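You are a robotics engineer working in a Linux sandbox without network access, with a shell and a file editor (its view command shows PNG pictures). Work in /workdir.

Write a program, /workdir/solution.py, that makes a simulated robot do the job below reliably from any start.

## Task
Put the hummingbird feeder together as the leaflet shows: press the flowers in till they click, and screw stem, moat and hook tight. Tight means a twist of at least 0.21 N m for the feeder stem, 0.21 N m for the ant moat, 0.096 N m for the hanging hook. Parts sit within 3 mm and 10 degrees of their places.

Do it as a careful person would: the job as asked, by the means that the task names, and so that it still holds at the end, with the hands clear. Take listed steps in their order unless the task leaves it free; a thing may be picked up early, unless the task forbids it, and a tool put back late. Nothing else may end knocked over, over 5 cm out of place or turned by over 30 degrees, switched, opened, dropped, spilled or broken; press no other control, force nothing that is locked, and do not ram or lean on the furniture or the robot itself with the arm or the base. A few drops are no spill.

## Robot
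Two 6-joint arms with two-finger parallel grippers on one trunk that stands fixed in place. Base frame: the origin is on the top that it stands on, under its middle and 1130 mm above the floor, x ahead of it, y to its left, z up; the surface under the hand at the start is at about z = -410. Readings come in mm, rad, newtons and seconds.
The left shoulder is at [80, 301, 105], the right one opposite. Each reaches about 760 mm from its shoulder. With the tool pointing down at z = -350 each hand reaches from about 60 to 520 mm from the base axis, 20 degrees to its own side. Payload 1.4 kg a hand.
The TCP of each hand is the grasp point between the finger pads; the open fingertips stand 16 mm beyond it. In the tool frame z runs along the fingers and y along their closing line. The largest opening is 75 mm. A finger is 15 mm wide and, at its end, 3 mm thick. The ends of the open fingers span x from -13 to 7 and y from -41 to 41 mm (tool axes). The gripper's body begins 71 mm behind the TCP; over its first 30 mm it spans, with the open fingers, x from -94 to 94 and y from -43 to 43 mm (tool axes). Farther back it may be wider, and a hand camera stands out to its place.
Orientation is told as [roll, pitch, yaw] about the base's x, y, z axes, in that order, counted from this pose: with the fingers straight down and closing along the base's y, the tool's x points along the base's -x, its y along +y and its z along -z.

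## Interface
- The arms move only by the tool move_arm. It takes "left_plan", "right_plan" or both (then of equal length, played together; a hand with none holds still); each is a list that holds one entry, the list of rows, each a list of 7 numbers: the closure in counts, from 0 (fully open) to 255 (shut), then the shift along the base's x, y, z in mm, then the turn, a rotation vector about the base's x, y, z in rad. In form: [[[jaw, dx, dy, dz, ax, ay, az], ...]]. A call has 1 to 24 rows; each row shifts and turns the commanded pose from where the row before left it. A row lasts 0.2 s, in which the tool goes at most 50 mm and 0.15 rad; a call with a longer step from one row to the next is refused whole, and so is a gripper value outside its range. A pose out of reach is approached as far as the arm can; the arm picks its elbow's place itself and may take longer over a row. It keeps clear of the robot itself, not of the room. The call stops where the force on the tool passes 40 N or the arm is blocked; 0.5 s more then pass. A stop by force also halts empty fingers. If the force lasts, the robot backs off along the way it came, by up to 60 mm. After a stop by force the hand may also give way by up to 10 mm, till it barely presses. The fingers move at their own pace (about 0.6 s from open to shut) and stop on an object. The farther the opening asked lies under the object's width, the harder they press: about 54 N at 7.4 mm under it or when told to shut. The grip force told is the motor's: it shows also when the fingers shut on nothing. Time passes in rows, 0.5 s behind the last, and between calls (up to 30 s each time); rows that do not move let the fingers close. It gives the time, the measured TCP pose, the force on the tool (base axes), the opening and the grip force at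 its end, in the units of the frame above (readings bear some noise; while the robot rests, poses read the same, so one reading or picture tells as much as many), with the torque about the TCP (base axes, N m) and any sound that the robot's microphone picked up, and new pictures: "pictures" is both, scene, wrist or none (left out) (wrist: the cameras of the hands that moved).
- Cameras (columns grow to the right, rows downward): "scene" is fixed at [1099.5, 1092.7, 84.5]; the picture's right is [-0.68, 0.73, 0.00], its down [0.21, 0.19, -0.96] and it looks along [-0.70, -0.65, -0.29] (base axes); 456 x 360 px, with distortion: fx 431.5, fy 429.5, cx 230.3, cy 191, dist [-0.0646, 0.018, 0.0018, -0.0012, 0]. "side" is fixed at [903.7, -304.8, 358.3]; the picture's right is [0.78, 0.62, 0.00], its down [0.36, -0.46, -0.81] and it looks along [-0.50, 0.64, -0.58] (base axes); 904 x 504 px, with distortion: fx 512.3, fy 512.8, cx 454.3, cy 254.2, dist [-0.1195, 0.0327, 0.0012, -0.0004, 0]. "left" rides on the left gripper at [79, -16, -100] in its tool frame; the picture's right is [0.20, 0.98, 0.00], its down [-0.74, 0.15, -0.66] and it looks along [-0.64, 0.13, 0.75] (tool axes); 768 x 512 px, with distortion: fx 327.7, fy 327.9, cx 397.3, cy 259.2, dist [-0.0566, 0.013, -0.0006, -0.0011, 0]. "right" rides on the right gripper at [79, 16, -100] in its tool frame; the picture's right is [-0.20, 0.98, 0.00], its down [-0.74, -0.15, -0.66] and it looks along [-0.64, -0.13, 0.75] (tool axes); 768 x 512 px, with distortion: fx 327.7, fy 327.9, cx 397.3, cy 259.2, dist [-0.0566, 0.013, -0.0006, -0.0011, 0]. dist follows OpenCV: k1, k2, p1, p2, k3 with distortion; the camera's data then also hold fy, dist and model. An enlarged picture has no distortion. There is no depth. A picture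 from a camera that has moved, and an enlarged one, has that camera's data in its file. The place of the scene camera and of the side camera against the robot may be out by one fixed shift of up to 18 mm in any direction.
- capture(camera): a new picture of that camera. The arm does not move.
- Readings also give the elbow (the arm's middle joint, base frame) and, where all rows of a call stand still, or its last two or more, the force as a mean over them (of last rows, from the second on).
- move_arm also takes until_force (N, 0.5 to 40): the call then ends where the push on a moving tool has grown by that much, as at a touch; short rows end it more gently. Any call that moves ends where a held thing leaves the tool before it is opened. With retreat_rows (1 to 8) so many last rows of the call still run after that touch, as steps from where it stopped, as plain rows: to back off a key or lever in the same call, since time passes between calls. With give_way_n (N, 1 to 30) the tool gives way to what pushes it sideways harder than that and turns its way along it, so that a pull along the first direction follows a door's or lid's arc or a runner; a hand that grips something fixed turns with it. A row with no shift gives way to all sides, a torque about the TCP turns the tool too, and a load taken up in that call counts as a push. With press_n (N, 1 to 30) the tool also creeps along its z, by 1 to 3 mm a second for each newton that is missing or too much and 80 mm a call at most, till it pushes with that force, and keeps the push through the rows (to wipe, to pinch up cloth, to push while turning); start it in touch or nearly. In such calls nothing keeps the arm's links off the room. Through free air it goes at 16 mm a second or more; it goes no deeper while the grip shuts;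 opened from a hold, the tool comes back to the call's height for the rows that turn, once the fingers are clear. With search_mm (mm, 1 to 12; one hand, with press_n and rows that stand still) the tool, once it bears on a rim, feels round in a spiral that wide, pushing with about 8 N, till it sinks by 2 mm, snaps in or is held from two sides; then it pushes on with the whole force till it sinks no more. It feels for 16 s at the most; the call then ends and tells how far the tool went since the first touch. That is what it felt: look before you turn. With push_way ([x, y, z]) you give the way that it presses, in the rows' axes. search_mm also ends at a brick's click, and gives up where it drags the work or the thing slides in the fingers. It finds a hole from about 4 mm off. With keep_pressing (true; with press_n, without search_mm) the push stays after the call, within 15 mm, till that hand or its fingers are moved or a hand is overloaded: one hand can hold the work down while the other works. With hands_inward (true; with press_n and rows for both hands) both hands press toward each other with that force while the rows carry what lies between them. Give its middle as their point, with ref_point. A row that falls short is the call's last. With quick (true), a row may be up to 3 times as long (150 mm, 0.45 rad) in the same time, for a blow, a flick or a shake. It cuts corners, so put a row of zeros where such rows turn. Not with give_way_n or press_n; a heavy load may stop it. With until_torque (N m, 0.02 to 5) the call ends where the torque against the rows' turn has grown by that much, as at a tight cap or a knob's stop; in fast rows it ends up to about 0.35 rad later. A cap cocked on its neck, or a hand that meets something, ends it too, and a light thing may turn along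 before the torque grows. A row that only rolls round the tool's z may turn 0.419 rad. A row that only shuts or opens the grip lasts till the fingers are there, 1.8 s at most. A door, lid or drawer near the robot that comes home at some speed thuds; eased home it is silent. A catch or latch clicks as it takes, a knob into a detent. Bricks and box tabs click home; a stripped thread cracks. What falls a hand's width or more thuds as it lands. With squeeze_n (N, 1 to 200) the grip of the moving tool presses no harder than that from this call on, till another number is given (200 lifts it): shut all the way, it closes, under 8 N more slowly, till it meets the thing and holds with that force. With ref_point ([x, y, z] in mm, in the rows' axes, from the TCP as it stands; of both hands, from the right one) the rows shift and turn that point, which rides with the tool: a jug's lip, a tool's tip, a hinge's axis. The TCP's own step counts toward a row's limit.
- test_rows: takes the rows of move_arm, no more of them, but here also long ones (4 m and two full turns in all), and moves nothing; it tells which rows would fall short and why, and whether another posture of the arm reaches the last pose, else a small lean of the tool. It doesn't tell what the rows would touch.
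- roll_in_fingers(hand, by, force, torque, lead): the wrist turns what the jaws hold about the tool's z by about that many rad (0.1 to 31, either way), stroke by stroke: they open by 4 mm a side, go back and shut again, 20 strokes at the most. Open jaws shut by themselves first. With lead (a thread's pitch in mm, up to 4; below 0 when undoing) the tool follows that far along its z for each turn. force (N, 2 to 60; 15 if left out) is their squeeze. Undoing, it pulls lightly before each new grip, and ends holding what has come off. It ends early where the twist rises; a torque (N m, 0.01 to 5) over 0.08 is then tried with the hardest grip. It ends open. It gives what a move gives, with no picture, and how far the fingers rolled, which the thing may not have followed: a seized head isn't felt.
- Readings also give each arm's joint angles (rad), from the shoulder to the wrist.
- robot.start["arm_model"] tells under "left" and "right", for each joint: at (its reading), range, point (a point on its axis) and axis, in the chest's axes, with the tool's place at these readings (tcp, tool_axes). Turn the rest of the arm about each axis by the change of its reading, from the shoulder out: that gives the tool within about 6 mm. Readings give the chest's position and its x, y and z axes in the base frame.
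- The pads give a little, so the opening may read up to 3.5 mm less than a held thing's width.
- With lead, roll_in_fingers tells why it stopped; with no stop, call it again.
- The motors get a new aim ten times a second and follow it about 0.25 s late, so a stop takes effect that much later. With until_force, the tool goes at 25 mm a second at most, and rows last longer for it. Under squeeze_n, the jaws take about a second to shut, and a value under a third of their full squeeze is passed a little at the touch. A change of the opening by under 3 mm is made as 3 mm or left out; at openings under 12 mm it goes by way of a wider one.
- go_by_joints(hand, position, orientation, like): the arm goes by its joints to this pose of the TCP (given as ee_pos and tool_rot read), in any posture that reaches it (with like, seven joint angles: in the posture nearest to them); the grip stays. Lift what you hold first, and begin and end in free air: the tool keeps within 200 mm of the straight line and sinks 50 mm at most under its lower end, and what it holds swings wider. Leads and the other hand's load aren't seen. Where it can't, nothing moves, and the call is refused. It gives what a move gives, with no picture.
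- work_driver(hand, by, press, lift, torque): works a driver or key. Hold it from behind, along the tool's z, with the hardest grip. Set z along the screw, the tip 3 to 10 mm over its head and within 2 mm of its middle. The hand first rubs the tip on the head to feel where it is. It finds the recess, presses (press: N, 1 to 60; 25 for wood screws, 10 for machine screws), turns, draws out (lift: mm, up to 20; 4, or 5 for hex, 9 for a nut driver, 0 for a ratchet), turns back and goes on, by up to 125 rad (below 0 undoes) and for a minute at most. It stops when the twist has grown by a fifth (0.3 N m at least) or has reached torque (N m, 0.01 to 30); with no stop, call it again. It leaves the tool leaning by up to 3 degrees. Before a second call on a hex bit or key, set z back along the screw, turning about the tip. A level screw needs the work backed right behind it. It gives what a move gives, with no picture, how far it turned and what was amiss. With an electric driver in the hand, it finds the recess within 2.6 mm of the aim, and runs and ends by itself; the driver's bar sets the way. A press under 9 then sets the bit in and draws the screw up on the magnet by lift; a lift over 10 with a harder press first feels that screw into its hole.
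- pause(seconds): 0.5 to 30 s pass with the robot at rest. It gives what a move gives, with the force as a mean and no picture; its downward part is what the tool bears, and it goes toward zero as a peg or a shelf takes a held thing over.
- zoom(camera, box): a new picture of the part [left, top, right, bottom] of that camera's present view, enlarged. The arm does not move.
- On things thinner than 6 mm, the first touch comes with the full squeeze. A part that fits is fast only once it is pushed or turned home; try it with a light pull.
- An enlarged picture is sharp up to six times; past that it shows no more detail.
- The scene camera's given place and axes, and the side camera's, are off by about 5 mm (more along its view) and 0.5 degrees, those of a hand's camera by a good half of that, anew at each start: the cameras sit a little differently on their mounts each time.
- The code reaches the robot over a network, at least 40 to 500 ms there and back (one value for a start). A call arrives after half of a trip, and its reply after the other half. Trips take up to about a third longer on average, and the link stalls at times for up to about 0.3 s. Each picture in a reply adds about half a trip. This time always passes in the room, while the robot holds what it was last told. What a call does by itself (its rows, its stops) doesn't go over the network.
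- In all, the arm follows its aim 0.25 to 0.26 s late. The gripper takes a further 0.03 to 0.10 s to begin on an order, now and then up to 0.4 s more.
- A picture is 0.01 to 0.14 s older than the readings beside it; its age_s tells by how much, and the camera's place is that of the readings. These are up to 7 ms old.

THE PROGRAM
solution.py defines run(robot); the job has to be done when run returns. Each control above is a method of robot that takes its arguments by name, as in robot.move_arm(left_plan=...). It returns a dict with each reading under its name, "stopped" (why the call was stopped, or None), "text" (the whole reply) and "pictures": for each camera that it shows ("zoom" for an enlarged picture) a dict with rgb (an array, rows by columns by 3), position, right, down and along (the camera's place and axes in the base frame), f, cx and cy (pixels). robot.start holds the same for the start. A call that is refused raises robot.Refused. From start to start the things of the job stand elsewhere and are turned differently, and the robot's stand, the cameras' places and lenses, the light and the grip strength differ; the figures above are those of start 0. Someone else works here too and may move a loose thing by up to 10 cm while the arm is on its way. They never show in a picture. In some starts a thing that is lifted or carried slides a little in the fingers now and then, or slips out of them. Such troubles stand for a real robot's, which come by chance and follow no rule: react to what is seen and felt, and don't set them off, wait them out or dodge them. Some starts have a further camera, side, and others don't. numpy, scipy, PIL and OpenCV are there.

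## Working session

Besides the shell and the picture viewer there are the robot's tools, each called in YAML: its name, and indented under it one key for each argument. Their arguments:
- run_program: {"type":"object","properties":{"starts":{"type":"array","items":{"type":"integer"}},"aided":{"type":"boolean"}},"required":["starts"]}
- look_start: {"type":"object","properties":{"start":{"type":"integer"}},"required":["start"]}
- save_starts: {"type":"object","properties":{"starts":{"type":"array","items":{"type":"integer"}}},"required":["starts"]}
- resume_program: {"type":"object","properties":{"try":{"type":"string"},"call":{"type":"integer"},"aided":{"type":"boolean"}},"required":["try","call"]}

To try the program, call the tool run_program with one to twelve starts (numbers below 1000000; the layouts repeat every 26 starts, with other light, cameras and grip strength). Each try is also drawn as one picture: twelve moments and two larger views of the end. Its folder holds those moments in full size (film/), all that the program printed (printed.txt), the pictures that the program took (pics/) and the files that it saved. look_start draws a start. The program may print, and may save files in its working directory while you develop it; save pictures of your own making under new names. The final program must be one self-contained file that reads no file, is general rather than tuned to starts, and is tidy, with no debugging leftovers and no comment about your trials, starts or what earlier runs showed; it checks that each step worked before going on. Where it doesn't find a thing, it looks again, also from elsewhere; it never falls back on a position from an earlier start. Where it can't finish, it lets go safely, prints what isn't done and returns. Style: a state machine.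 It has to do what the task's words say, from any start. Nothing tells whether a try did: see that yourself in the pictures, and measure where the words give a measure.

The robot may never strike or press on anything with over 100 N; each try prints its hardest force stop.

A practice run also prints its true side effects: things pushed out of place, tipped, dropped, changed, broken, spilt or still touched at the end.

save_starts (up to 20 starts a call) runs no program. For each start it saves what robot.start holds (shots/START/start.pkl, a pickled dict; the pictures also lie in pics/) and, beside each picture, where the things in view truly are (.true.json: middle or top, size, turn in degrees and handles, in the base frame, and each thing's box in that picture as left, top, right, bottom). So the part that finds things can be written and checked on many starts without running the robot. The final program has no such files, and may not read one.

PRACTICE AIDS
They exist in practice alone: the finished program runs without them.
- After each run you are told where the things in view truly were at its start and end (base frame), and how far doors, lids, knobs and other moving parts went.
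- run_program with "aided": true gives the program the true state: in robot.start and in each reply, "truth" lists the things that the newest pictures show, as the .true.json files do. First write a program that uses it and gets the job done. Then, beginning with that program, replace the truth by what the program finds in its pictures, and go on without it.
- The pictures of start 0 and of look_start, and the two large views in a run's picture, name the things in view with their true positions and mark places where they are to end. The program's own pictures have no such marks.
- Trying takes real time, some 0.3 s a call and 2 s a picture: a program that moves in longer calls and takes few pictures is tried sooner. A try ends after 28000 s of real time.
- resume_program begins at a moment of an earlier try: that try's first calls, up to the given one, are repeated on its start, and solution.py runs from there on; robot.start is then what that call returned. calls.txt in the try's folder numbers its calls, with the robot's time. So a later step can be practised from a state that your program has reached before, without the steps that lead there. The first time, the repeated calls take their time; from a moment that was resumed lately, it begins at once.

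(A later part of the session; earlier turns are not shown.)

```bash
cd /workdir/dev; cat p30_vision.py
```

```text
# ---------------------------------------------------------------- pictures

def tone(colour):
    """Hue shares and a lightly weighted brightness, so that shadows change it little."""
    total = colour.sum(-1, keepdims=True) + 0.06
    return np.concatenate([(colour + 0.02) / total, 0.08 * np.log(total)], -1)


TONES = tone(np.array(list(COLOURS.values())))
ALIKE = {"yellow": ["brass"], "brass": ["yellow"], "white": ["clear"], "clear": ["white"]}


class View:
    """One picture with its camera; colours are relative to the table top's."""

    def __init__(self, picture, pose, table_colour):
        self.pose = pose
        self.focal = np.array([picture["f"], picture.get("fy", picture["f"])])
        self.centre = np.array([picture["cx"], picture["cy"]])
        self.dist = np.array(picture.get("dist", np.zeros(5)), float)
        self.colour = cv2.GaussianBlur(picture["rgb"].astype(np.float32), (0, 0), 0.8)
        self.colour /= np.float32(table_colour)
        self.size = np.array(self.colour.shape[1::-1])
        self.hidden = np.zeros(self.colour.shape[:2], np.uint8)
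        scores = tone(self.colour) @ np.float32(TONES.T) - np.float32((TONES ** 2).sum(1) / 2)
        self.nearest = scores.argmax(-1).astype(np.uint8)

    def project(self, points):
        q = self.pose.inverse(points)
        depth = np.maximum(q[..., 2], 1.0)
        x, y = np.clip(q[..., 0] / depth, -3, 3), np.clip(q[..., 1] / depth, -3, 3)
        k1, k2, p1, p2, k3 = self.dist
        r2 = x * x + y * y
        gain = 1 + r2 * (k1 + r2 * (k2 + r2 * k3))
        return self.centre + self.focal * np.stack(
            [x * gain + 2 * p1 * x * y + p2 * (r2 + 2 * x * x),
             y * gain + 2 * p2 * x * y + p1 * (r2 + 2 * y * y)], -1)

    def rays(self, pixels):
        matrix = np.diag([*self.focal, 1.0])
        matrix[:2, 2] = self.centre
        flat = cv2.undistortPoints(np.reshape(pixels, (-1, 1, 2)).astype(float), matrix, self.dist)
        return unit(np.c_[flat[:, 0], np.ones(len(flat))] @ self.pose.R.T)

    def scale(self, point):
        """Pixels to the millimetre at a point."""
        return self.focal[0] / max(self.pose.inverse(point)[2], 20.0)

    def shows(self, pixels, margin=2):
        inside = np.all((pixels >= margin) & (pixels < self.size - 1 - margin), axis=-1)
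        u, v = np.moveaxis(np.clip(pixels, 0, self.size - 1).astype(int), -1, 0)
        return inside & (self.hidden[v, u] == 0)

    def sample(self, pixels):
        """Colours at a two-dimensional array of pixels."""
        return cv2.remap(self.colour, pixels.astype(np.float32), None, cv2.INTER_LINEAR,
                         borderMode=cv2.BORDER_REPLICATE)

    def hide(self, points):
        """Leaves out of account what lies behind the hull of these points."""
        if np.all(self.pose.inverse(points)[:, 2] > 5):
            outline = cv2.convexHull(self.project(points).round().astype(np.int32))
            cv2.fillConvexPoly(self.hidden, outline, 1)
            cv2.polylines(self.hidden, [outline], True, 1, 4)

    def without(self, parts):
        view = copy.copy(self)
        view.hidden = self.hidden.copy()
        for part in parts:
            view.hide(part.contours(self.pose.p, 8.0)[0])
        return view

    def has_colour(self, points, name):
        """For each point: 1 if it is seen in that colour, -1 if in another, 0 if it is not seen."""
        right = np.isin(COLOUR_NAMES, [name, *ALIKE.get(name, [])])
        pixels = self.project(points) + 0.5
        u, v = np.moveaxis(np.clip(pixels, 0, self.size - 1).astype(int), -1, 0)
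        return np.where(right[self.nearest[v, u]], 1, -1) * self.shows(pixels)


def spot(view, part, radius, step=3.0):
    """Slides the part on its level, within radius, to where the colours agree best.

    Returns that pose and the agreement, which is 1 at best.
    """
    eye, middle, size = view.pose.p, part.middle, part.size + 6
    across = turn_onto(UP, unit(middle - eye))[:, :2]
    grid = np.mgrid[-1:1:48j, -1:1:48j].reshape(2, -1).T
    rays = unit(middle + 1.1 * size * grid @ across.T - eye)
    reach, colour = part.cast(eye, rays)
    hit = np.isfinite(reach)
    border = cv2.dilate(np.uint8(hit.reshape(48, 48)), np.ones((7, 7), np.uint8)).ravel() > hit
    points = eye + rays * np.where(hit, reach, np.linalg.norm(middle - eye))[:, None]
    colours, counts = np.unique(colour[hit], return_counts=True)
    groups = [(hit & (colour == c), c, np.sqrt(n)) for c, n in zip(colours, counts) if n > 8]
    total = sum(weight for *_, weight in groups)
    groups.append((border, colours[counts.argmax()], -total))
    offsets = np.arange(-(radius // step), radius // step + 1) * step
    shifts = np.stack(np.meshgrid(offsets, offsets, 0), -1).reshape(-1, 3)
    score = np.zeros(len(shifts))
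    for chosen, c, weight in groups:
        probes = points[chosen]
        probes = probes[np.linspace(0, len(probes) - 1, min(len(probes), 50)).astype(int)]
        score += weight * view.has_colour(shifts[:, None] + probes, COLOUR_NAMES[c]).mean(1)
    score /= 2 * total
    return part.pose.shifted(shifts[score > score.max() - 0.02][0]), score.max()


def find_spin(view, part):
    """Turns the part about its axis till its marks agree with the view; tells how well they do."""
    points, colour, sign, symmetry = MARKS[part.kind]
    angles = np.arange(60) * 2 * np.pi / 60 / symmetry
    turned = np.array([points @ turn(UP * angle).T for angle in angles])
    score = sign * view.has_colour(part.pose(turned), colour).mean(1)
    peak = np.maximum(0, score - (score.max() + np.median(score)) / 2)
    peak *= np.abs(wrap(symmetry * (angles - angles[score.argmax()]))) < 1.3
    angle = np.angle(np.sum(peak * np.exp(1j * symmetry * angles))) / symmetry
    part.pose = part.pose @ Pose(R=turn(UP * angle))
    return (score.max() - score.min()) / 2


class Edges:
    """The changes of colour that some parts should cause in a view, and where they do."""

    def __init__(self, view, parts, others, spacing):
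        eye = view.pose.p
        found = [part.contours(eye, spacing) for part in parts]
        points, tangents = (np.vstack(column) for column in zip(*found))
        seen = view.shows(view.project(points))
        points, tangents = points[seen], tangents[seen]
        across = unit(np.cross(points - eye, tangents))
        scene = [*parts, *others]
        t0, c0, _ = first_hit(scene, eye, unit(points - 0.08 * across - eye))
        t1, c1, _ = first_hit(scene, eye, unit(points + 0.08 * across - eye))
        keep = (c0 != c1) & (np.minimum(t0, t1) > np.linalg.norm(points - eye, axis=1) - 2)
        self.view = view
        self.points = points[keep]
        self.change = TONES[c1[keep]] - TONES[c0[keep]]
        along = unit(view.project(self.points + 0.1 * tangents[keep]) - view.project(self.points))
        normal = along[:, ::-1] * [1, -1]
        aside = view.project(self.points + 0.1 * across[keep]) - view.project(self.points)
        self.normal = normal * np.sign(np.sum(normal * aside, 1))[:, None]

    def search(self, reach):
        """Looks for each edge up to reach pixels to either side of where it should be."""
        view = self.view
        offsets = np.arange(-int(reach) - 5, int(reach) + 6)
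        start = view.project(self.points)
        line = start[:, None] + offsets[:, None] * self.normal[:, None]
        aside = 1.5 * (self.normal[:, ::-1] * [1, -1])[:, None]
        colour = sum(view.sample(line + k * aside) for k in (-1, 0, 1)) / 3
        strength = np.sum(self.change ** 2, 1)
        level = np.einsum("nsk,nk->ns", tone(colour), self.change / strength[:, None])
        rise = (level[:, 4:] - level[:, :-4])[:, 3:-3] * view.shows(line[:, 5:-5])
        best = np.argmax(np.minimum(rise, 0.7 + 0.1 * rise)
                         * np.exp(-0.5 * (offsets[5:-5] / (1.2 * reach)) ** 2), 1)
        rows = np.arange(len(best))[:, None]
        self.found = rise[rows[:, 0], best] > 0.22
        window = colour[rows, best[:, None] + np.arange(1, 10)] ** 2
        span = window[:, -1] - window[:, 0]
        share = np.einsum("nsk,nk->ns", window - window[:, :1], span)
        share = np.clip(share / (np.sum(span ** 2, 1)[:, None] + 1e-9), 0, 1)
        offset = offsets[5 + best] + 4.5 - share.sum(1)
        self.pixels = start + offset[:, None] * self.normal
        self.weight = self.found * np.minimum(1, np.sqrt(strength) / 0.12) ** 2

    def misfit(self, points):
        return np.sum((self.view.project(points) - self.pixels) * self.normal, 1)


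class Fit:
    """What a view tells of a pose: the share of edges that agree, and linear equations."""

    def __init__(self, pose, share, equations):
        self.pose, self.share = pose, share
        self.equations = np.linalg.qr(equations, mode="r")[:6]

    def misfit(self, pose):
        return self.equations @ np.r_[self.pose.step_to(pose), 1]

    def slopes_about(self, point):
        """How the misfit grows with a shift, and with a turn about a point."""
        shift, twist = self.equations[:, :3], self.equations[:, 3:6]
        return np.c_[shift, twist + np.cross(self.pose.p - point, shift)]


def fit(view, parts, others=(), slack=6.0, shift=10.0, tilt=0.05, spin=0.01):
    """Moves the parts as one body onto their edges in the view.

    slack is how far (mm) they may be off in the picture; shift (mm), tilt and spin (rad) tell how
    well their pose is known. The first part's pose stands for the whole.
    """
    first = parts[0].pose
    seats = [first.inverse @ part.pose for part in parts]
    scale = view.scale(first.p)
    prior = np.diag(np.r_[np.ones(3) / np.square(shift), np.ones(3) / tilt ** 2])
    prior[3:, 3:] += np.outer(first.axis, first.axis) * (1 / spin ** 2 - 1 / tilt ** 2)
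    width = max(part.shape[:, 2].max() for part in parts)
    reach = max(slack * scale, 4)
    for _ in range(int(np.ceil(np.log(reach / 4) / np.log(1.7))) + 2):
        edges = Edges(view, parts, others, np.clip(width / 16, 0.8, 3.0))
        if len(edges.points) < 12:
            return Fit(first, 0.0, np.zeros((7, 7)))
        edges.search(reach)
        pose = parts[0].pose
        local = pose.inverse(edges.points)
        for cutoff in np.geomspace(1.5 * reach, max(reach / 2.5, 2.5), 4):
            error = edges.misfit(pose(local))
            slopes = np.stack([edges.misfit(pose.nudged(step)(local)) - error
                               for step in 1e-4 * np.eye(6)], 1) / 1e-4
            weight = edges.weight * np.maximum(0, 1 - (error / cutoff) ** 2) ** 2
            weight = weight / (0.5 * cutoff) ** 2 * min(1, 60 / (weight.sum() + 1e-9))
            information = slopes.T @ (weight[:, None] * slopes) + prior
            pull = slopes.T @ (weight * error) + prior @ first.step_to(pose)
            pose = pose.nudged(-np.linalg.solve(information, pull))
        for part, seat in zip(parts, seats):
            part.pose = pose @ seat
        reach = max(reach / 1.7, 4)
    error = edges.misfit(pose(local))
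    share = np.mean(edges.found & (np.abs(error) < max(1.5, 0.5 * scale)))
    return Fit(pose, share, np.sqrt(weight)[:, None] * np.c_[slopes, error])


def measure(view, part, others, radius, sink=1.0, tilt=0.008):
    """Fits a standing part that is within radius of where it is thought to be."""
    if not view.shows(view.project(part.middle), -part.radius * view.scale(part.middle) / 2):
        return Fit(part.pose, 0.0, np.zeros((7, 7)))
    if radius > 4:
        part.pose = spot(view, part, radius)[0]
    for slack in (5.0, 1.5):
        if part.kind == "flower":
            find_spin(view, part)
        result = fit(view, [part], others, slack, np.array([8, 8, sink]), tilt,
                     spin=0.2 if part.kind == "flower" else 0.01)
    return result


def search(views, part, known, others=(), **leeway):
    """Seeks a part all over the table, apart from the known ones; tells whether it was found."""
    found = []
    for view in views:
        masked = view.without(known)
        for x, y in itertools.product(range(250, 620, 120), range(-100, 870, 120)):
            trial = Part(part.kind, Pose([x, y, part.pose.p[2]], part.pose.R))
            if view.pose.inverse(trial.middle)[2] > 60 and view.shows(view.project(trial.middle), -90):
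                found.append((*spot(masked, trial, 60, 4), view))
    for pose, score, view in sorted(found, key=lambda entry: -entry[1])[:5]:
        trial = Part(part.kind, pose)
        if score > 0.35 and measure(view, trial, [*known, *others], 0, **leeway).share > 0.55:
            part.pose = trial.pose
            return True
    return False


def find_fingertip(view, point):
    """The pixel of a dark fingertip near a point; the view is given in tool axes."""
    y, z = np.mgrid[-9:9:0.1, -18:12:0.1]
    plane = point + np.stack([0 * y, y, z], -1)
    colour = view.sample(view.project(plane))
    level = np.minimum(colour.max(-1) + 2 * np.ptp(colour, axis=-1), 1.0)
    dark = level < (np.percentile(level[:, :40], 20) + np.median(level[:, -40:])) / 2
    _, labels = cv2.connectedComponents(cv2.morphologyEx(np.uint8(dark), cv2.MORPH_OPEN,
                                                         np.ones((7, 7), np.uint8)))
    finger = labels == np.bincount(labels[:, :40].ravel(), dark[:, :40].ravel()).argmax()
    end = z[finger].max()
    cap = finger & (z > end - 0.8)
    if end > 11 or np.ptp(y[cap]) > 4.5:
        return None
    return view.project(point + [0, y[cap].mean(), end + 0.05])
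```

```bash
cd /workdir/dev; cat p40_arm.py p50_hand.py
```

```text
# ---------------------------------------------------------------- the arm's build

REAL_JOINTS = [0, 1, 3, 4, 5, 6]
FINGERTIP = np.array([6.0, 1.6, 15.3])     # its corner on the camera's side, from the pad's middle

# Convex pieces of one finger (y counts from its pad) and of the gripper's body, in tool axes.
KNEE = [(6, 0, -13), (6, 7, -13), (-30, 0, -13), (-30, 7, -13)]
FINGER = [np.array([(6, 0, 15.5), (6, 3.3, 15.5), (-4, 0, 15.5), (-4, 3.3, 15.5), *KNEE]),
          np.array([(5, 0, -71), (5, 25, -71), (5, 25, -52), (-70, 0, -45), (-70, 20, -62), *KNEE])]
HOUSING = np.array([(x, y, z) for x in (-94, 7) for y in (-43, 43) for z in (-66, -100)])


def hand_pieces(opening):
    return [HOUSING] + [(piece + [0, opening / 2, 0]) * [1, side, 1]
                        for piece in FINGER for side in (-1, 1)]


def heading_of(tool):
    """The direction on the table at right angles to the closing line, away from the camera."""
    return np.arctan2(-tool.R[0, 1], tool.R[1, 1])


def tool_reading(reply, hand="left"):
    R = Rotation.from_euler("xyz", reply[hand + "_tool_rot"]).as_matrix()
    return Pose(reply[hand + "_ee_pos"], R @ DOWNWARD)


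def camera_reading(picture):
    return Pose(picture["position"], squared_up([picture[k] for k in ("right", "down", "along")]))


class Chain:
    """The joints of the left arm as its own model tells them."""

    def __init__(self, start):
        model = start["arm_model"]["left"]
        chest = np.array(start["chest position"])
        self.zero, self.limits, points, axes = (
            np.array(model[key])[REAL_JOINTS] for key in ("at", "range", "point", "axis"))
        self.points, self.axes = points + chest, unit(axes)
        self.tool = Pose(model["tcp"] + chest, squared_up(model["tool_axes"]))

    def frames(self, joints):
        """The tool's pose, and a point and the axis of each joint."""
        R, p = np.eye(3), np.zeros(3)
        points, axes = np.empty((2, 6, 3))
        for i, angle in enumerate(joints - self.zero):
            points[i], axes[i] = R @ self.points[i] + p, R @ self.axes[i]
            R = R @ turn(self.axes[i] * angle)
            p = points[i] - R @ self.points[i]
        return Pose(p, R) @ self.tool, points, axes

    def pose(self, joints):
        return self.frames(joints)[0]

    def torques(self, joints, point, force):
        """The torque (N m) that a force at a point puts on each joint."""
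        _, points, axes = self.frames(joints)
        return np.cross(axes, point - points) @ force / 1000

    def weight(self, joints):
        """Roughly the torque that the arm's own weight puts on each joint."""
        tool, points, axes = self.frames(joints)
        middles = np.vstack([(points[1:4] + points[2:5]) / 2, points[5], points[5] + 40 * tool.axis])
        masses = np.array([1.5, 1.0, 0.45, 0.4, 0.6]) * (np.arange(1, 6) >= np.arange(6)[:, None])
        levers = np.cross(axes[:, None], middles - points[:, None])[..., 2]
        return -0.00981 * np.sum(masses * levers, 1)

    def solve(self, pose, joints):
        """Joint angles for a tool pose, sought from the given ones; None if there are none."""
        for _ in range(25):
            tool, points, axes = self.frames(joints)
            error = tool.step_to(pose) * [1, 1, 1, 200, 200, 200]
            if np.abs(error).max() < 0.01:
                return joints
            slopes = np.vstack([np.cross(axes, tool.p - points).T, 200 * axes.T])
            step = slopes.T @ np.linalg.solve(slopes @ slopes.T + 9 * np.eye(6), error)
            joints = joints + step * min(1, 0.5 / np.abs(step).max())
            joints[2] = max(joints[2], 0.05)
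        return None


class Build:
    """Where the tool and its camera truly are for given joint readings.

    The errors are: height and tilt of the stand, an offset for each joint, the sag of three joints
    per N m, the play of the first joint, and the camera's place on its mount.
    """

    EXPECTED = np.r_[np.zeros(9), 0, 0.0008, 0.012, 0.0023, np.zeros(6)]
    SPREAD = np.r_[10, 0.02, 0.02, 1e-4, [0.03] * 4, 0.1, 0.0005, 0.0005, 0.005, 0.001,
                   [3] * 3, [0.006] * 3]

    def __init__(self, chain, read_mount, errors=EXPECTED):
        self.chain, self.read_mount, self.errors = chain, read_mount, errors
        self.stand = Pose((0, 0, errors[0])).turned(turn([*errors[1:3], 0]), chain.points[0])
        self.mount = read_mount.nudged(errors[13:])

    def bend(self, weight, lean):
        """What the joints stand beyond their readings."""
        errors = self.errors
        return errors[3:9] + np.r_[-errors[12] * lean, errors[9:12] * weight[1:4], 0, 0]

    def tool(self, joints, lean=0.0):
        return self.stand @ self.chain.pose(joints + self.bend(self.chain.weight(joints), lean))

    def solve(self, pose, near, margin=0.02):
        """The joint readings that put the tool at a true pose; None if it is out of reach."""
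        joints = self.chain.solve(self.stand.inverse @ pose, near)
        if joints is None:
            return None
        joints = joints - self.bend(self.chain.weight(joints), 0.0)
        low, high = self.chain.limits.T
        return joints if np.all((joints > low + margin) & (joints < high - margin)) else None


def calibrate(build, surveys, tips, places):
    """Fits the arm's errors and the parts' places to what the camera saw.

    surveys holds (joints, lean, camera pose assumed, {kind: Fit}), tips holds (view, point in the
    tool, pixel), places the rough position of each kind.
    """
    kinds = list(places)
    count = len(Build.EXPECTED)
    jitter = np.r_[[0.4] * 3, [0.002] * 3]
    weights, whiteners = [], []
    for joints, _, camera, fits in surveys:
        weights.append(build.chain.weight(joints))
        slopes = np.vstack([fit.slopes_about(camera.p) for fit in fits.values()]) * jitter
        whiteners.append(np.linalg.inv(np.linalg.cholesky(np.eye(len(slopes)) + slopes @ slopes.T)))

    def unpack(values):
        spots = {kind: np.r_[xy, TABLE_Z] for kind, xy in zip(kinds, values[count:].reshape(-1, 2))}
        return Build(build.chain, build.read_mount, values[:count]), spots

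    def misfit(values):
        trial, spots = unpack(values)
        rows = [(trial.errors - Build.EXPECTED) / Build.SPREAD]
        for (joints, lean, camera, fits), weight, whitener in zip(surveys, weights, whiteners):
            true = trial.stand @ build.chain.pose(joints + trial.bend(weight, lean)) @ trial.mount
            back = camera @ true.inverse
            rows.append(whitener @ np.concatenate([
                fit.misfit(back @ Pose(spots[kind], fit.pose.R)) for kind, fit in fits.items()]))
        for view, point, pixel in tips:
            view.pose = trial.mount
            rows.append((view.project(point) - pixel) / (0.12 * view.scale(point)))
        return np.concatenate(rows)

    start = np.r_[build.errors, np.ravel([places[kind][:2] for kind in kinds])]
    scale = np.r_[Build.SPREAD, np.full(2 * len(kinds), 5.0)]
    result = least_squares(misfit, start, x_scale=scale, loss="soft_l1", f_scale=1.5, max_nfev=25)
    return *unpack(result.x), np.sqrt(np.mean(result.fun ** 2))

# ---------------------------------------------------------------- moving the hand

class Hand:
    """The left arm, steered in true poses, with its gripper and camera."""

    FRICTION = np.array([5, 14, 5, 6, 5, 6]) / 1000    # how far a joint trails its command
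    TAKE_UP = np.array([0.3, 8, 0.1, 0.1, 0.4, 0.2])   # how fast that lag builds as it moves
    STIFFNESS = np.array([80, 80, 80, 10, 10, 10])     # N m per rad

    def __init__(self, robot):
        self.robot = robot
        start = robot.start
        self.chain = Chain(start)
        self.build = Build(self.chain,
                           tool_reading(start).inverse @ camera_reading(start["pictures"]["left"]))
        self.joints = np.array(start["left_joint angles"])[REAL_JOINTS]
        self.aim = self.joints
        self.lean = 0.0
        self.closure = 0.0
        self.table_colour = np.ones(3)
        self.read(start)

    def read(self, reply):
        joints = np.array(reply["left_joint angles"])[REAL_JOINTS]
        tool, points, axes = self.chain.frames(joints)
        slopes = np.vstack([np.cross(axes, tool.p - points).T / 0.15, axes.T / 0.001])
        error = tool.step_to(tool_reading(reply)) / np.repeat([0.15, 0.001], 3)
        joints += np.linalg.solve(slopes.T @ slopes + np.eye(6) / 0.0007 ** 2, slopes.T @ error)
        self.lean = np.clip(self.lean + (joints[0] - self.joints[0]) / 0.003, -1, 1)
        self.joints, self.reply = joints, reply
        self.opening = reply["left_grip_width"]
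        self.force = np.array(reply["left_ft_force"])

    @property
    def pose(self):
        return self.build.tool(self.joints, self.lean)

    def command(self, aims, pictures="none", **options):
        """Commands the joints through the aims; tells whether the arm was left to do so."""
        last, rows = self.chain.pose(self.aim), []
        for aim in aims:
            goal = self.chain.pose(aim)
            length = np.linalg.norm(last.step_to(goal).reshape(2, 3), axis=1)
            for left in range(int(np.max(length / [48, 0.145])) + 1, 0, -1):
                step = last.step_to(goal) / left
                step = np.r_[step[:3].round(1), step[3:].round(3)]
                last = last.nudged(step)
                rows.append([self.closure, *step.tolist()])
        while rows:
            plan, rows = rows[:24], rows[24:]
            self.read(self.robot.move_arm(left_plan=[plan], pictures="none" if rows else pictures,
                                          **options))
            if self.reply["stopped"] or "out of reach" in self.reply["text"]:
                self.aim = self.joints
                return False
        reached = self.chain.solve(last, aim)
        self.aim = aim if reached is None else reached
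        return True

    def follow(self, path, **options):
        """Takes the joints through free air along a path, leading each by its friction."""
        aims, last, lag = [], self.joints, self.aim - self.joints
        for joints in path:
            lag = np.clip(lag + self.TAKE_UP * (joints - last), -self.FRICTION, self.FRICTION)
            aims.append(joints + lag)
            last = joints
        return self.command(aims, **options)

    def travel(self, joints, **options):
        """Goes to a posture by the joints."""
        steps = np.linspace(self.joints, joints, 9)
        poses = [self.chain.pose(step) for step in steps]
        longest = np.max([np.linalg.norm(a.step_to(b).reshape(2, 3), axis=1)
                          for a, b in zip(poses, poses[1:])], 0)
        count = int(8 * np.max(longest / [32, 0.11])) + 1
        return self.follow(np.linspace(self.joints, joints, count + 1)[1:], **options)

    def straight(self, pose, stride, about=None):
        """The postures along a straight line to a pose, stride mm apart; None if out of reach."""
        start = self.pose
        step = start.step_to(pose)
        count = int(max(np.linalg.norm(step[:3]) / stride, np.linalg.norm(step[3:]) / 0.1)) + 1
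        path = [self.joints]
        for share in np.arange(1, count + 1) / count:
            path.append(self.build.solve(start.nudged(share * step), path[-1], margin=0.0))
            if path[-1] is None:
                return None
        return path[1:]

    def move(self, pose, stride=12.0, **options):
        path = self.straight(pose, stride)
        return path is not None and self.follow(path, **options)

    def set_opening(self, opening, **options):
        self.closure = float(np.clip(round(255 * (1 - opening / 75)), 0, 255))
        self.command([self.aim], **options)

    def look(self):
        """What the hand's camera sees now, with the hand itself masked."""
        pictures = self.reply.get("pictures") or self.robot.capture(camera="left")["pictures"]
        return self.view(pictures["left"], self.pose, self.opening)

    def view(self, picture, tool, opening):
        view = View(picture, tool @ self.build.mount, self.table_colour)
        for piece in hand_pieces(opening):
            view.hide(tool(piece))
        return view

    def guess(self, pose):
        """A posture from which to seek the joints for a pose."""
        outward = self.bearing(pose.p)
        return np.array([-outward, 1.2, 1.3, 0.5, 1.57, wrap(heading_of(pose) - outward)])

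    def posture(self, pose):
        return self.build.solve(pose, self.guess(pose))

    def bearing(self, point):
        x, y, _ = point - self.chain.points[0]
        return np.arctan2(y, x)

    def facing(self, point, yaw=0.0, tilt=0.0):
        return turn(UP * (self.bearing(point) + yaw)) @ turn([0, -tilt, 0]) @ DOWNWARD
```

```bash
cd /workdir/dev; cat p60_survey.py p70_plan.py d00_dev.py ex5.py
```

```text
# ---------------------------------------------------------------- getting one's bearings

# Outlooks: bearing (deg) and distance from the arm's base, height, yaw and tilt (deg) of the tool.
OVERVIEW = [(0, 300, -110, 0, -12), (-40, 310, -110, 0, -12), (45, 340, -110, 0, -12)]
CLOSE_UPS = [(48, 440, -240, 0, 10), (42, 400, -240, 80, 0), (20, 370, -230, -75, 0),
             (5, 280, -260, 0, 20), (0, 400, -240, 60, -15), (-15, 400, -230, 100, 0),
             (-40, 400, -250, 0, 0), (-35, 300, -240, -50, 15), (-25, 290, -250, 20, 25),
             (-5, 330, -270, 0, -5)]
LANDMARKS = ["dish", "ring", "guard", "cover", "shade", "moat", "stem"]


class Trouble(Exception):
    """Something that the program cannot set right."""


def park_right_arm(robot):
    shift = np.array([300, -250, 112]) - robot.start["right_ee_pos"]
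    count = int(np.linalg.norm(shift) / 35) + 1
    robot.move_arm(right_plan=[[[0, *(shift / count).tolist(), 0, 0, 0]] * count])


def visit(hand, outlook):
    """Takes a picture from an outlook; returns it with the joint readings."""
    bearing, distance, z, yaw, tilt = outlook
    point = hand.chain.points[0] * [1, 1, 0] + turn(UP * np.radians(bearing)) @ [distance, 0, z]
    joints = hand.posture(Pose(point, hand.facing(point, np.radians(yaw), np.radians(tilt))))
    if joints is not None:
        hand.travel(joints)
    hand.command([hand.aim], pictures="wrist")
    return hand.reply["pictures"]["left"], hand.joints, hand.lean, hand.opening


def shot_view(hand, shot):
    picture, joints, lean, opening = shot
    return hand.view(picture, hand.build.tool(joints, lean), opening)


def table_colour(view):
    """The commonest colour on the part of the table before the arm."""
    points = np.stack(np.mgrid[260:500:6, 100:550:6, TABLE_Z:TABLE_Z + 1], -1).reshape(1, -1, 3)
    pixels = view.project(points)
    return np.median(view.sample(pixels)[view.shows(pixels)], 0)


def see_fingertips(hand):
    """Pixels of both fingertips at several openings, which tie the camera to the fingers."""
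    tips = []
    for opening in (20, 48, 75):
        hand.set_opening(opening)
        picture = hand.robot.zoom(camera="left", box=[250, 120, 550, 320])["pictures"]["zoom"]
        view = View(picture, hand.build.mount, hand.table_colour)
        for side in (-1, 1):
            point = (FINGERTIP + [0, hand.opening / 2, 0]) * [1, side, 1]
            pixel = find_fingertip(view, point)
            if pixel is not None:
                tips.append((view, point, pixel))
    return tips


def survey(hand):
    """Looks over the table and learns the arm's errors; returns views and the parts found."""
    shots = [visit(hand, OVERVIEW[0])]
    hand.table_colour = table_colour(shot_view(hand, shots[0]))
    tips = see_fingertips(hand)
    shots += [visit(hand, outlook) for outlook in OVERVIEW[1:] + CLOSE_UPS]
    tips += see_fingertips(hand)
    if len(tips) < 4:
        raise Trouble("the fingertips cannot be made out")
    views = [shot_view(hand, shot) for shot in shots[:len(OVERVIEW)]]
    parts = [Part(kind, Pose([0, 0, TABLE_Z])) for kind in LANDMARKS]
    places = {part.kind: part.pose.p for part in parts if search(views, part, [], sink=8, tilt=0.03)}
    for radius, sink, tilt in ((60, 8, 0.03), (8, 2, 0.01)):
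        surveys = []
        for shot in shots:
            view = shot_view(hand, shot)
            parts = [Part(kind, Pose(place)) for kind, place in places.items()]
            fits = {part.kind: measure(view, part, [other for other in parts if other is not part],
                                       radius, sink, tilt) for part in parts}
            fits = {kind: result for kind, result in fits.items() if result.share > 0.65}
            if fits:
                surveys.append((shot[1], shot[2], view.pose, fits))
        if len(surveys) < 6:
            raise Trouble("too few of the parts are in sight")
        hand.build, places, scatter = calibrate(hand.build, surveys, tips, places)
        note("survey", [len(s[3]) for s in surveys], len(tips), round(scatter, 2))
    return ([shot_view(hand, shot) for shot in shots],
            [Part(kind, Pose(place)) for kind, place in places.items()])

# ---------------------------------------------------------------- planning

# How a part is held: distance of the hold from its axis, height of the fingertips on it, width
# there, opening on the way, and the tilt of the hand that suits it best.
Grip = namedtuple("Grip", "offset z width opening tilt")
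GRIPS = {
    "ring": Grip(88.2, 1.0, 4, 16, 0.0), "guard": Grip(0, 5.5, 26, 42, 0.0),
    "cover": Grip(0, 12.5, 28, 44, 0.0), "flower": Grip(0, 13.0, 24, 33, 0.3),
    "stem": Grip(0, 68.0, 22, 40, 0.0), "shade": Grip(0, 26.5, 26, 42, 0.0),
    "moat": Grip(0, 11.0, 48, 64, 0.0), "hook": Grip(0, 3.5, 20, 38, 0.0),
}
PAD_END = np.array([1.0, 0.0, 17.0])       # middle of the fingertips, as they meet things
CAMERA_ARM = np.array(list(itertools.product((-15, 98), (-32, 6), (-128, -88))))
WRIST = circle(33, 0, 8).repeat(2, 0) + np.tile([(-44, 0, -100), (-44, 0, -170)], (8, 1))


def planes(points):
    return np.unique(ConvexHull(points).equations.round(3), axis=0)


class Room:
    """Tells how far the hand, with what it holds, stays from some parts and from the table."""

    def __init__(self, hand, parts, opening, load=None):
        self.hand = hand
        self.clouds = [(part, part.pose(surface(part.kind))) for part in parts]
        self.pieces = [*hand_pieces(opening), CAMERA_ARM, WRIST]
        if load is not None:
            rim = circle(load.radius, 0, 12) * 1.04
            self.pieces.append(load.pose(np.vstack([rim, rim + UP * load.height])))
        self.planes = [planes(piece) for piece in self.pieces]

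    def gaps(self, joints):
        """The gap between each piece of the hand and the parts, in mm; last, that of the wrist."""
        tool = self.hand.build.tool(joints)
        near = [cloud for part, cloud in self.clouds
                if np.linalg.norm(part.middle - tool([0, 0, -60])) < part.size + 210]
        points = np.vstack([*near, [[0, 0, 1e4]]])
        local = tool.inverse(points)
        gaps = [np.max(local @ faces[:, :3].T + faces[:, 3], 1).min() for faces in self.planes]
        _, centres, axes = self.hand.chain.frames(joints)
        motors = np.array([centres[3], centres[4] + 25 * axes[4], (centres[2] + 2 * centres[3]) / 3])
        return np.r_[gaps, np.linalg.norm(points[:, None] - motors, axis=2).min() - 58]

    def cramp(self, joints):
        """A price for a posture in which the hand works close to things; inf if it would touch."""
        tool = self.hand.build.tool(joints)
        gaps = self.gaps(joints)
        fingers, rest = gaps[1:3].min(), np.delete(gaps, [1, 2]).min()
        corners = tool(np.vstack([HOUSING, CAMERA_ARM]))
        rest = min(rest, corners[:, 2].min() - TABLE_Z)
        if fingers < 1.5 or rest < 5:
            return np.inf
        leaflet = np.min(corners[:, 0] + 0.8 * (corners[:, 2] - TABLE_Z)) - 240
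        stretch = max(0, 0.75 - joints[2])
        return 1 / min(fingers, 6) + 4 / min(rest, 30) + max(0, -leaflet) / 15 + 4 * stretch ** 2

    def free(self, path, margin):
        return all(self.gaps(joints).min() > margin for joints in path)


def best_posture(hand, room, choices, rises=(0, 25, 70)):
    """Of some (price, tool pose) choices, the cheapest that can be reached from above."""
    best = (np.inf, None)
    for price, pose in sorted(choices, key=lambda choice: choice[0]):
        if price + 0.3 >= best[0]:
            break
        joints, worst = hand.guess(pose), 0.0
        for rise in rises:
            joints = hand.build.solve(pose.shifted(UP * rise), joints, margin=0.12)
            worst = np.inf if joints is None else max(worst, room.cramp(joints))
            if price + worst >= best[0]:
                break
        else:
            best = (price + worst, pose)
    return best[1]


def grasp_pose(part, heading, tilt, side=1):
    """The tool's pose on a standing part; the jaws close across the heading."""
    grip = GRIPS[part.kind]
    R = turn(UP * heading) @ turn([0, -tilt, 0]) @ DOWNWARD
    point = part.pose([0, 0, grip.z + 3 * abs(np.sin(tilt))]) + side * grip.offset * R[:, 1]
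    return Pose(point - R @ PAD_END, R)


def grasp_choices(hand, part):
    """(price, tool pose) for the ways in which a standing part can be taken."""
    spin = np.arctan2(part.pose.R[1, 0], part.pose.R[0, 0])
    headings = {"ring": spin + np.radians(np.arange(0, 360, 60)),
                "flower": spin + np.radians(np.arange(18, 360, 36)),
                "hook": spin + np.radians([-18, 0, 18, 162, 180, 198])}
    outward = hand.bearing(part.pose.p)
    for heading in headings.get(part.kind, outward + np.radians(np.arange(-105, 106, 15))):
        yaw = abs(wrap(heading - outward))
        for tilt in np.radians(np.arange(-15, 46, 5)):
            for side in (1, -1) if part.kind == "ring" else (1,):
                if yaw < 2.0:
                    price = 0.15 * yaw + 1.5 * abs(tilt - GRIPS[part.kind].tilt)
                    yield price, grasp_pose(part, heading, tilt, side)


def place_choices(hand, seat, place):
    """(price, tool pose) for putting a held part at a place, turned any way about its axis."""
    tool = Pose(place.p, turn_onto(UP, place.axis)) @ seat.inverse
    for yaw in np.radians(np.arange(-105, 106, 15)):
        yield 0.15 * abs(yaw), tool.turned(
            turn(place.axis * (hand.bearing(place.p) + yaw - heading_of(tool))), place.p)

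import pickle,traceback,time,sys,base64,zlib
np.set_printoptions(precision=2,suppress=True,linewidth=200)
NOTES=[];CALLS=[]
def note(*a):
    t=f"[{len(CALLS)}] "+" ".join(f"{x:.2f}" if isinstance(x,float) else str(x) for x in a);NOTES.append(t)
    if ECHO: print(t)
ECHO=False
def slim(r):
    r=dict(r)
    if r.get('pictures'):
        r['pictures']={k:dict(v,rgb=cv2.imencode('.png',np.ascontiguousarray(v['rgb'][:,:,::-1]),[cv2.IMWRITE_PNG_COMPRESSION,1])[1].tobytes()) for k,v in r['pictures'].items()}
    return r
class Spy:
    def __init__(s,robot): s.robot=robot;s.start=robot.start;s.Refused=robot.Refused;s.truth=robot.start.get('truth')
    def __getattr__(s,name):
        def call(**k):
            r=getattr(s.robot,name)(**k);CALLS.append((name,k,slim(r)))
            if r.get('truth'): s.truth=r['truth']
            return r
        return call
def spied(fn):
    def run(robot):
        spy=Spy(robot)
        try: fn(spy)
        except Exception: note(traceback.format_exc());print(NOTES[-1][-1200:])
        if not getattr(type(robot),'replay',0):
            pickle.dump((slim(robot.start),CALLS),open('calls.pkl','wb'));open('notes.txt','w').write("\n".join(NOTES)+"\n")
    return run
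@spied
def run(robot):
    park_right_arm(robot);H=Hand(robot)
    views,parts=survey(H)
    note('errors',H.build.errors[0],np.degrees(H.build.errors[1:9]),H.build.errors[9:13]*1000,H.build.errors[13:16],np.degrees(H.build.errors[16:]))
    for p in parts: note(p.kind,p.pose.p)
    # positioning accuracy
    rng=np.random.default_rng(1)
    base=np.array([340,250,-300.]);R=H.facing(base)
    for i in range(8):
        tgt=Pose(base+rng.normal(size=3)*(10 if i%2 else 2),R);E=[]
        for k in range(4):
            H.move(tgt);e=tgt.step_to(H.pose);E.append(np.r_[e[:3],np.degrees(np.linalg.norm(e[3:]))].round(1))
        note('settle',*E)
    # press on the table
    H.set_opening(0)
    cand=[np.array([x,y,TABLE_Z]) for x in range(300,420,10) for y in range(150,480,10)]
    spot_=max(cand,key=lambda c:min(np.linalg.norm(c-p.pose.p)-p.radius for p in parts)-0.3*abs(c[1]-230))
    for yaw,tilt in ((0,0),(0,0.3),(1.2,0)):
        R=H.facing(spot_,yaw,tilt);tip=np.array([0,0,16.]) if not tilt else np.array([5,0,16.])
        at=lambda h:Pose(spot_+UP*h-R@tip,R)
        H.move(Pose(H.pose.p*[1,1,0]+UP*-280,H.pose.R),25);H.move(at(120),25);H.move(at(8));H.move(at(4))
        q0=H.build.solve(at(4),H.joints);a0=H.aim-q0
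        for h in (2,0,-2,-4,-7,-10,-15,-20,-26,-32):
            q=H.build.solve(at(h),H.joints);H.command([q+a0]*3)
            note('press',yaw,tilt,h,'tip',H.pose(tip)-spot_,'F',H.force,'T',H.reply['left_ft_torque'],'lag',(H.aim-H.joints)*1000,'tau',H.chain.torques(H.joints,H.chain.pose(H.joints)(tip),H.force),H.reply['stopped'])
            if H.force[2]>28 or H.reply['stopped']: break
        H.move(at(30))
```

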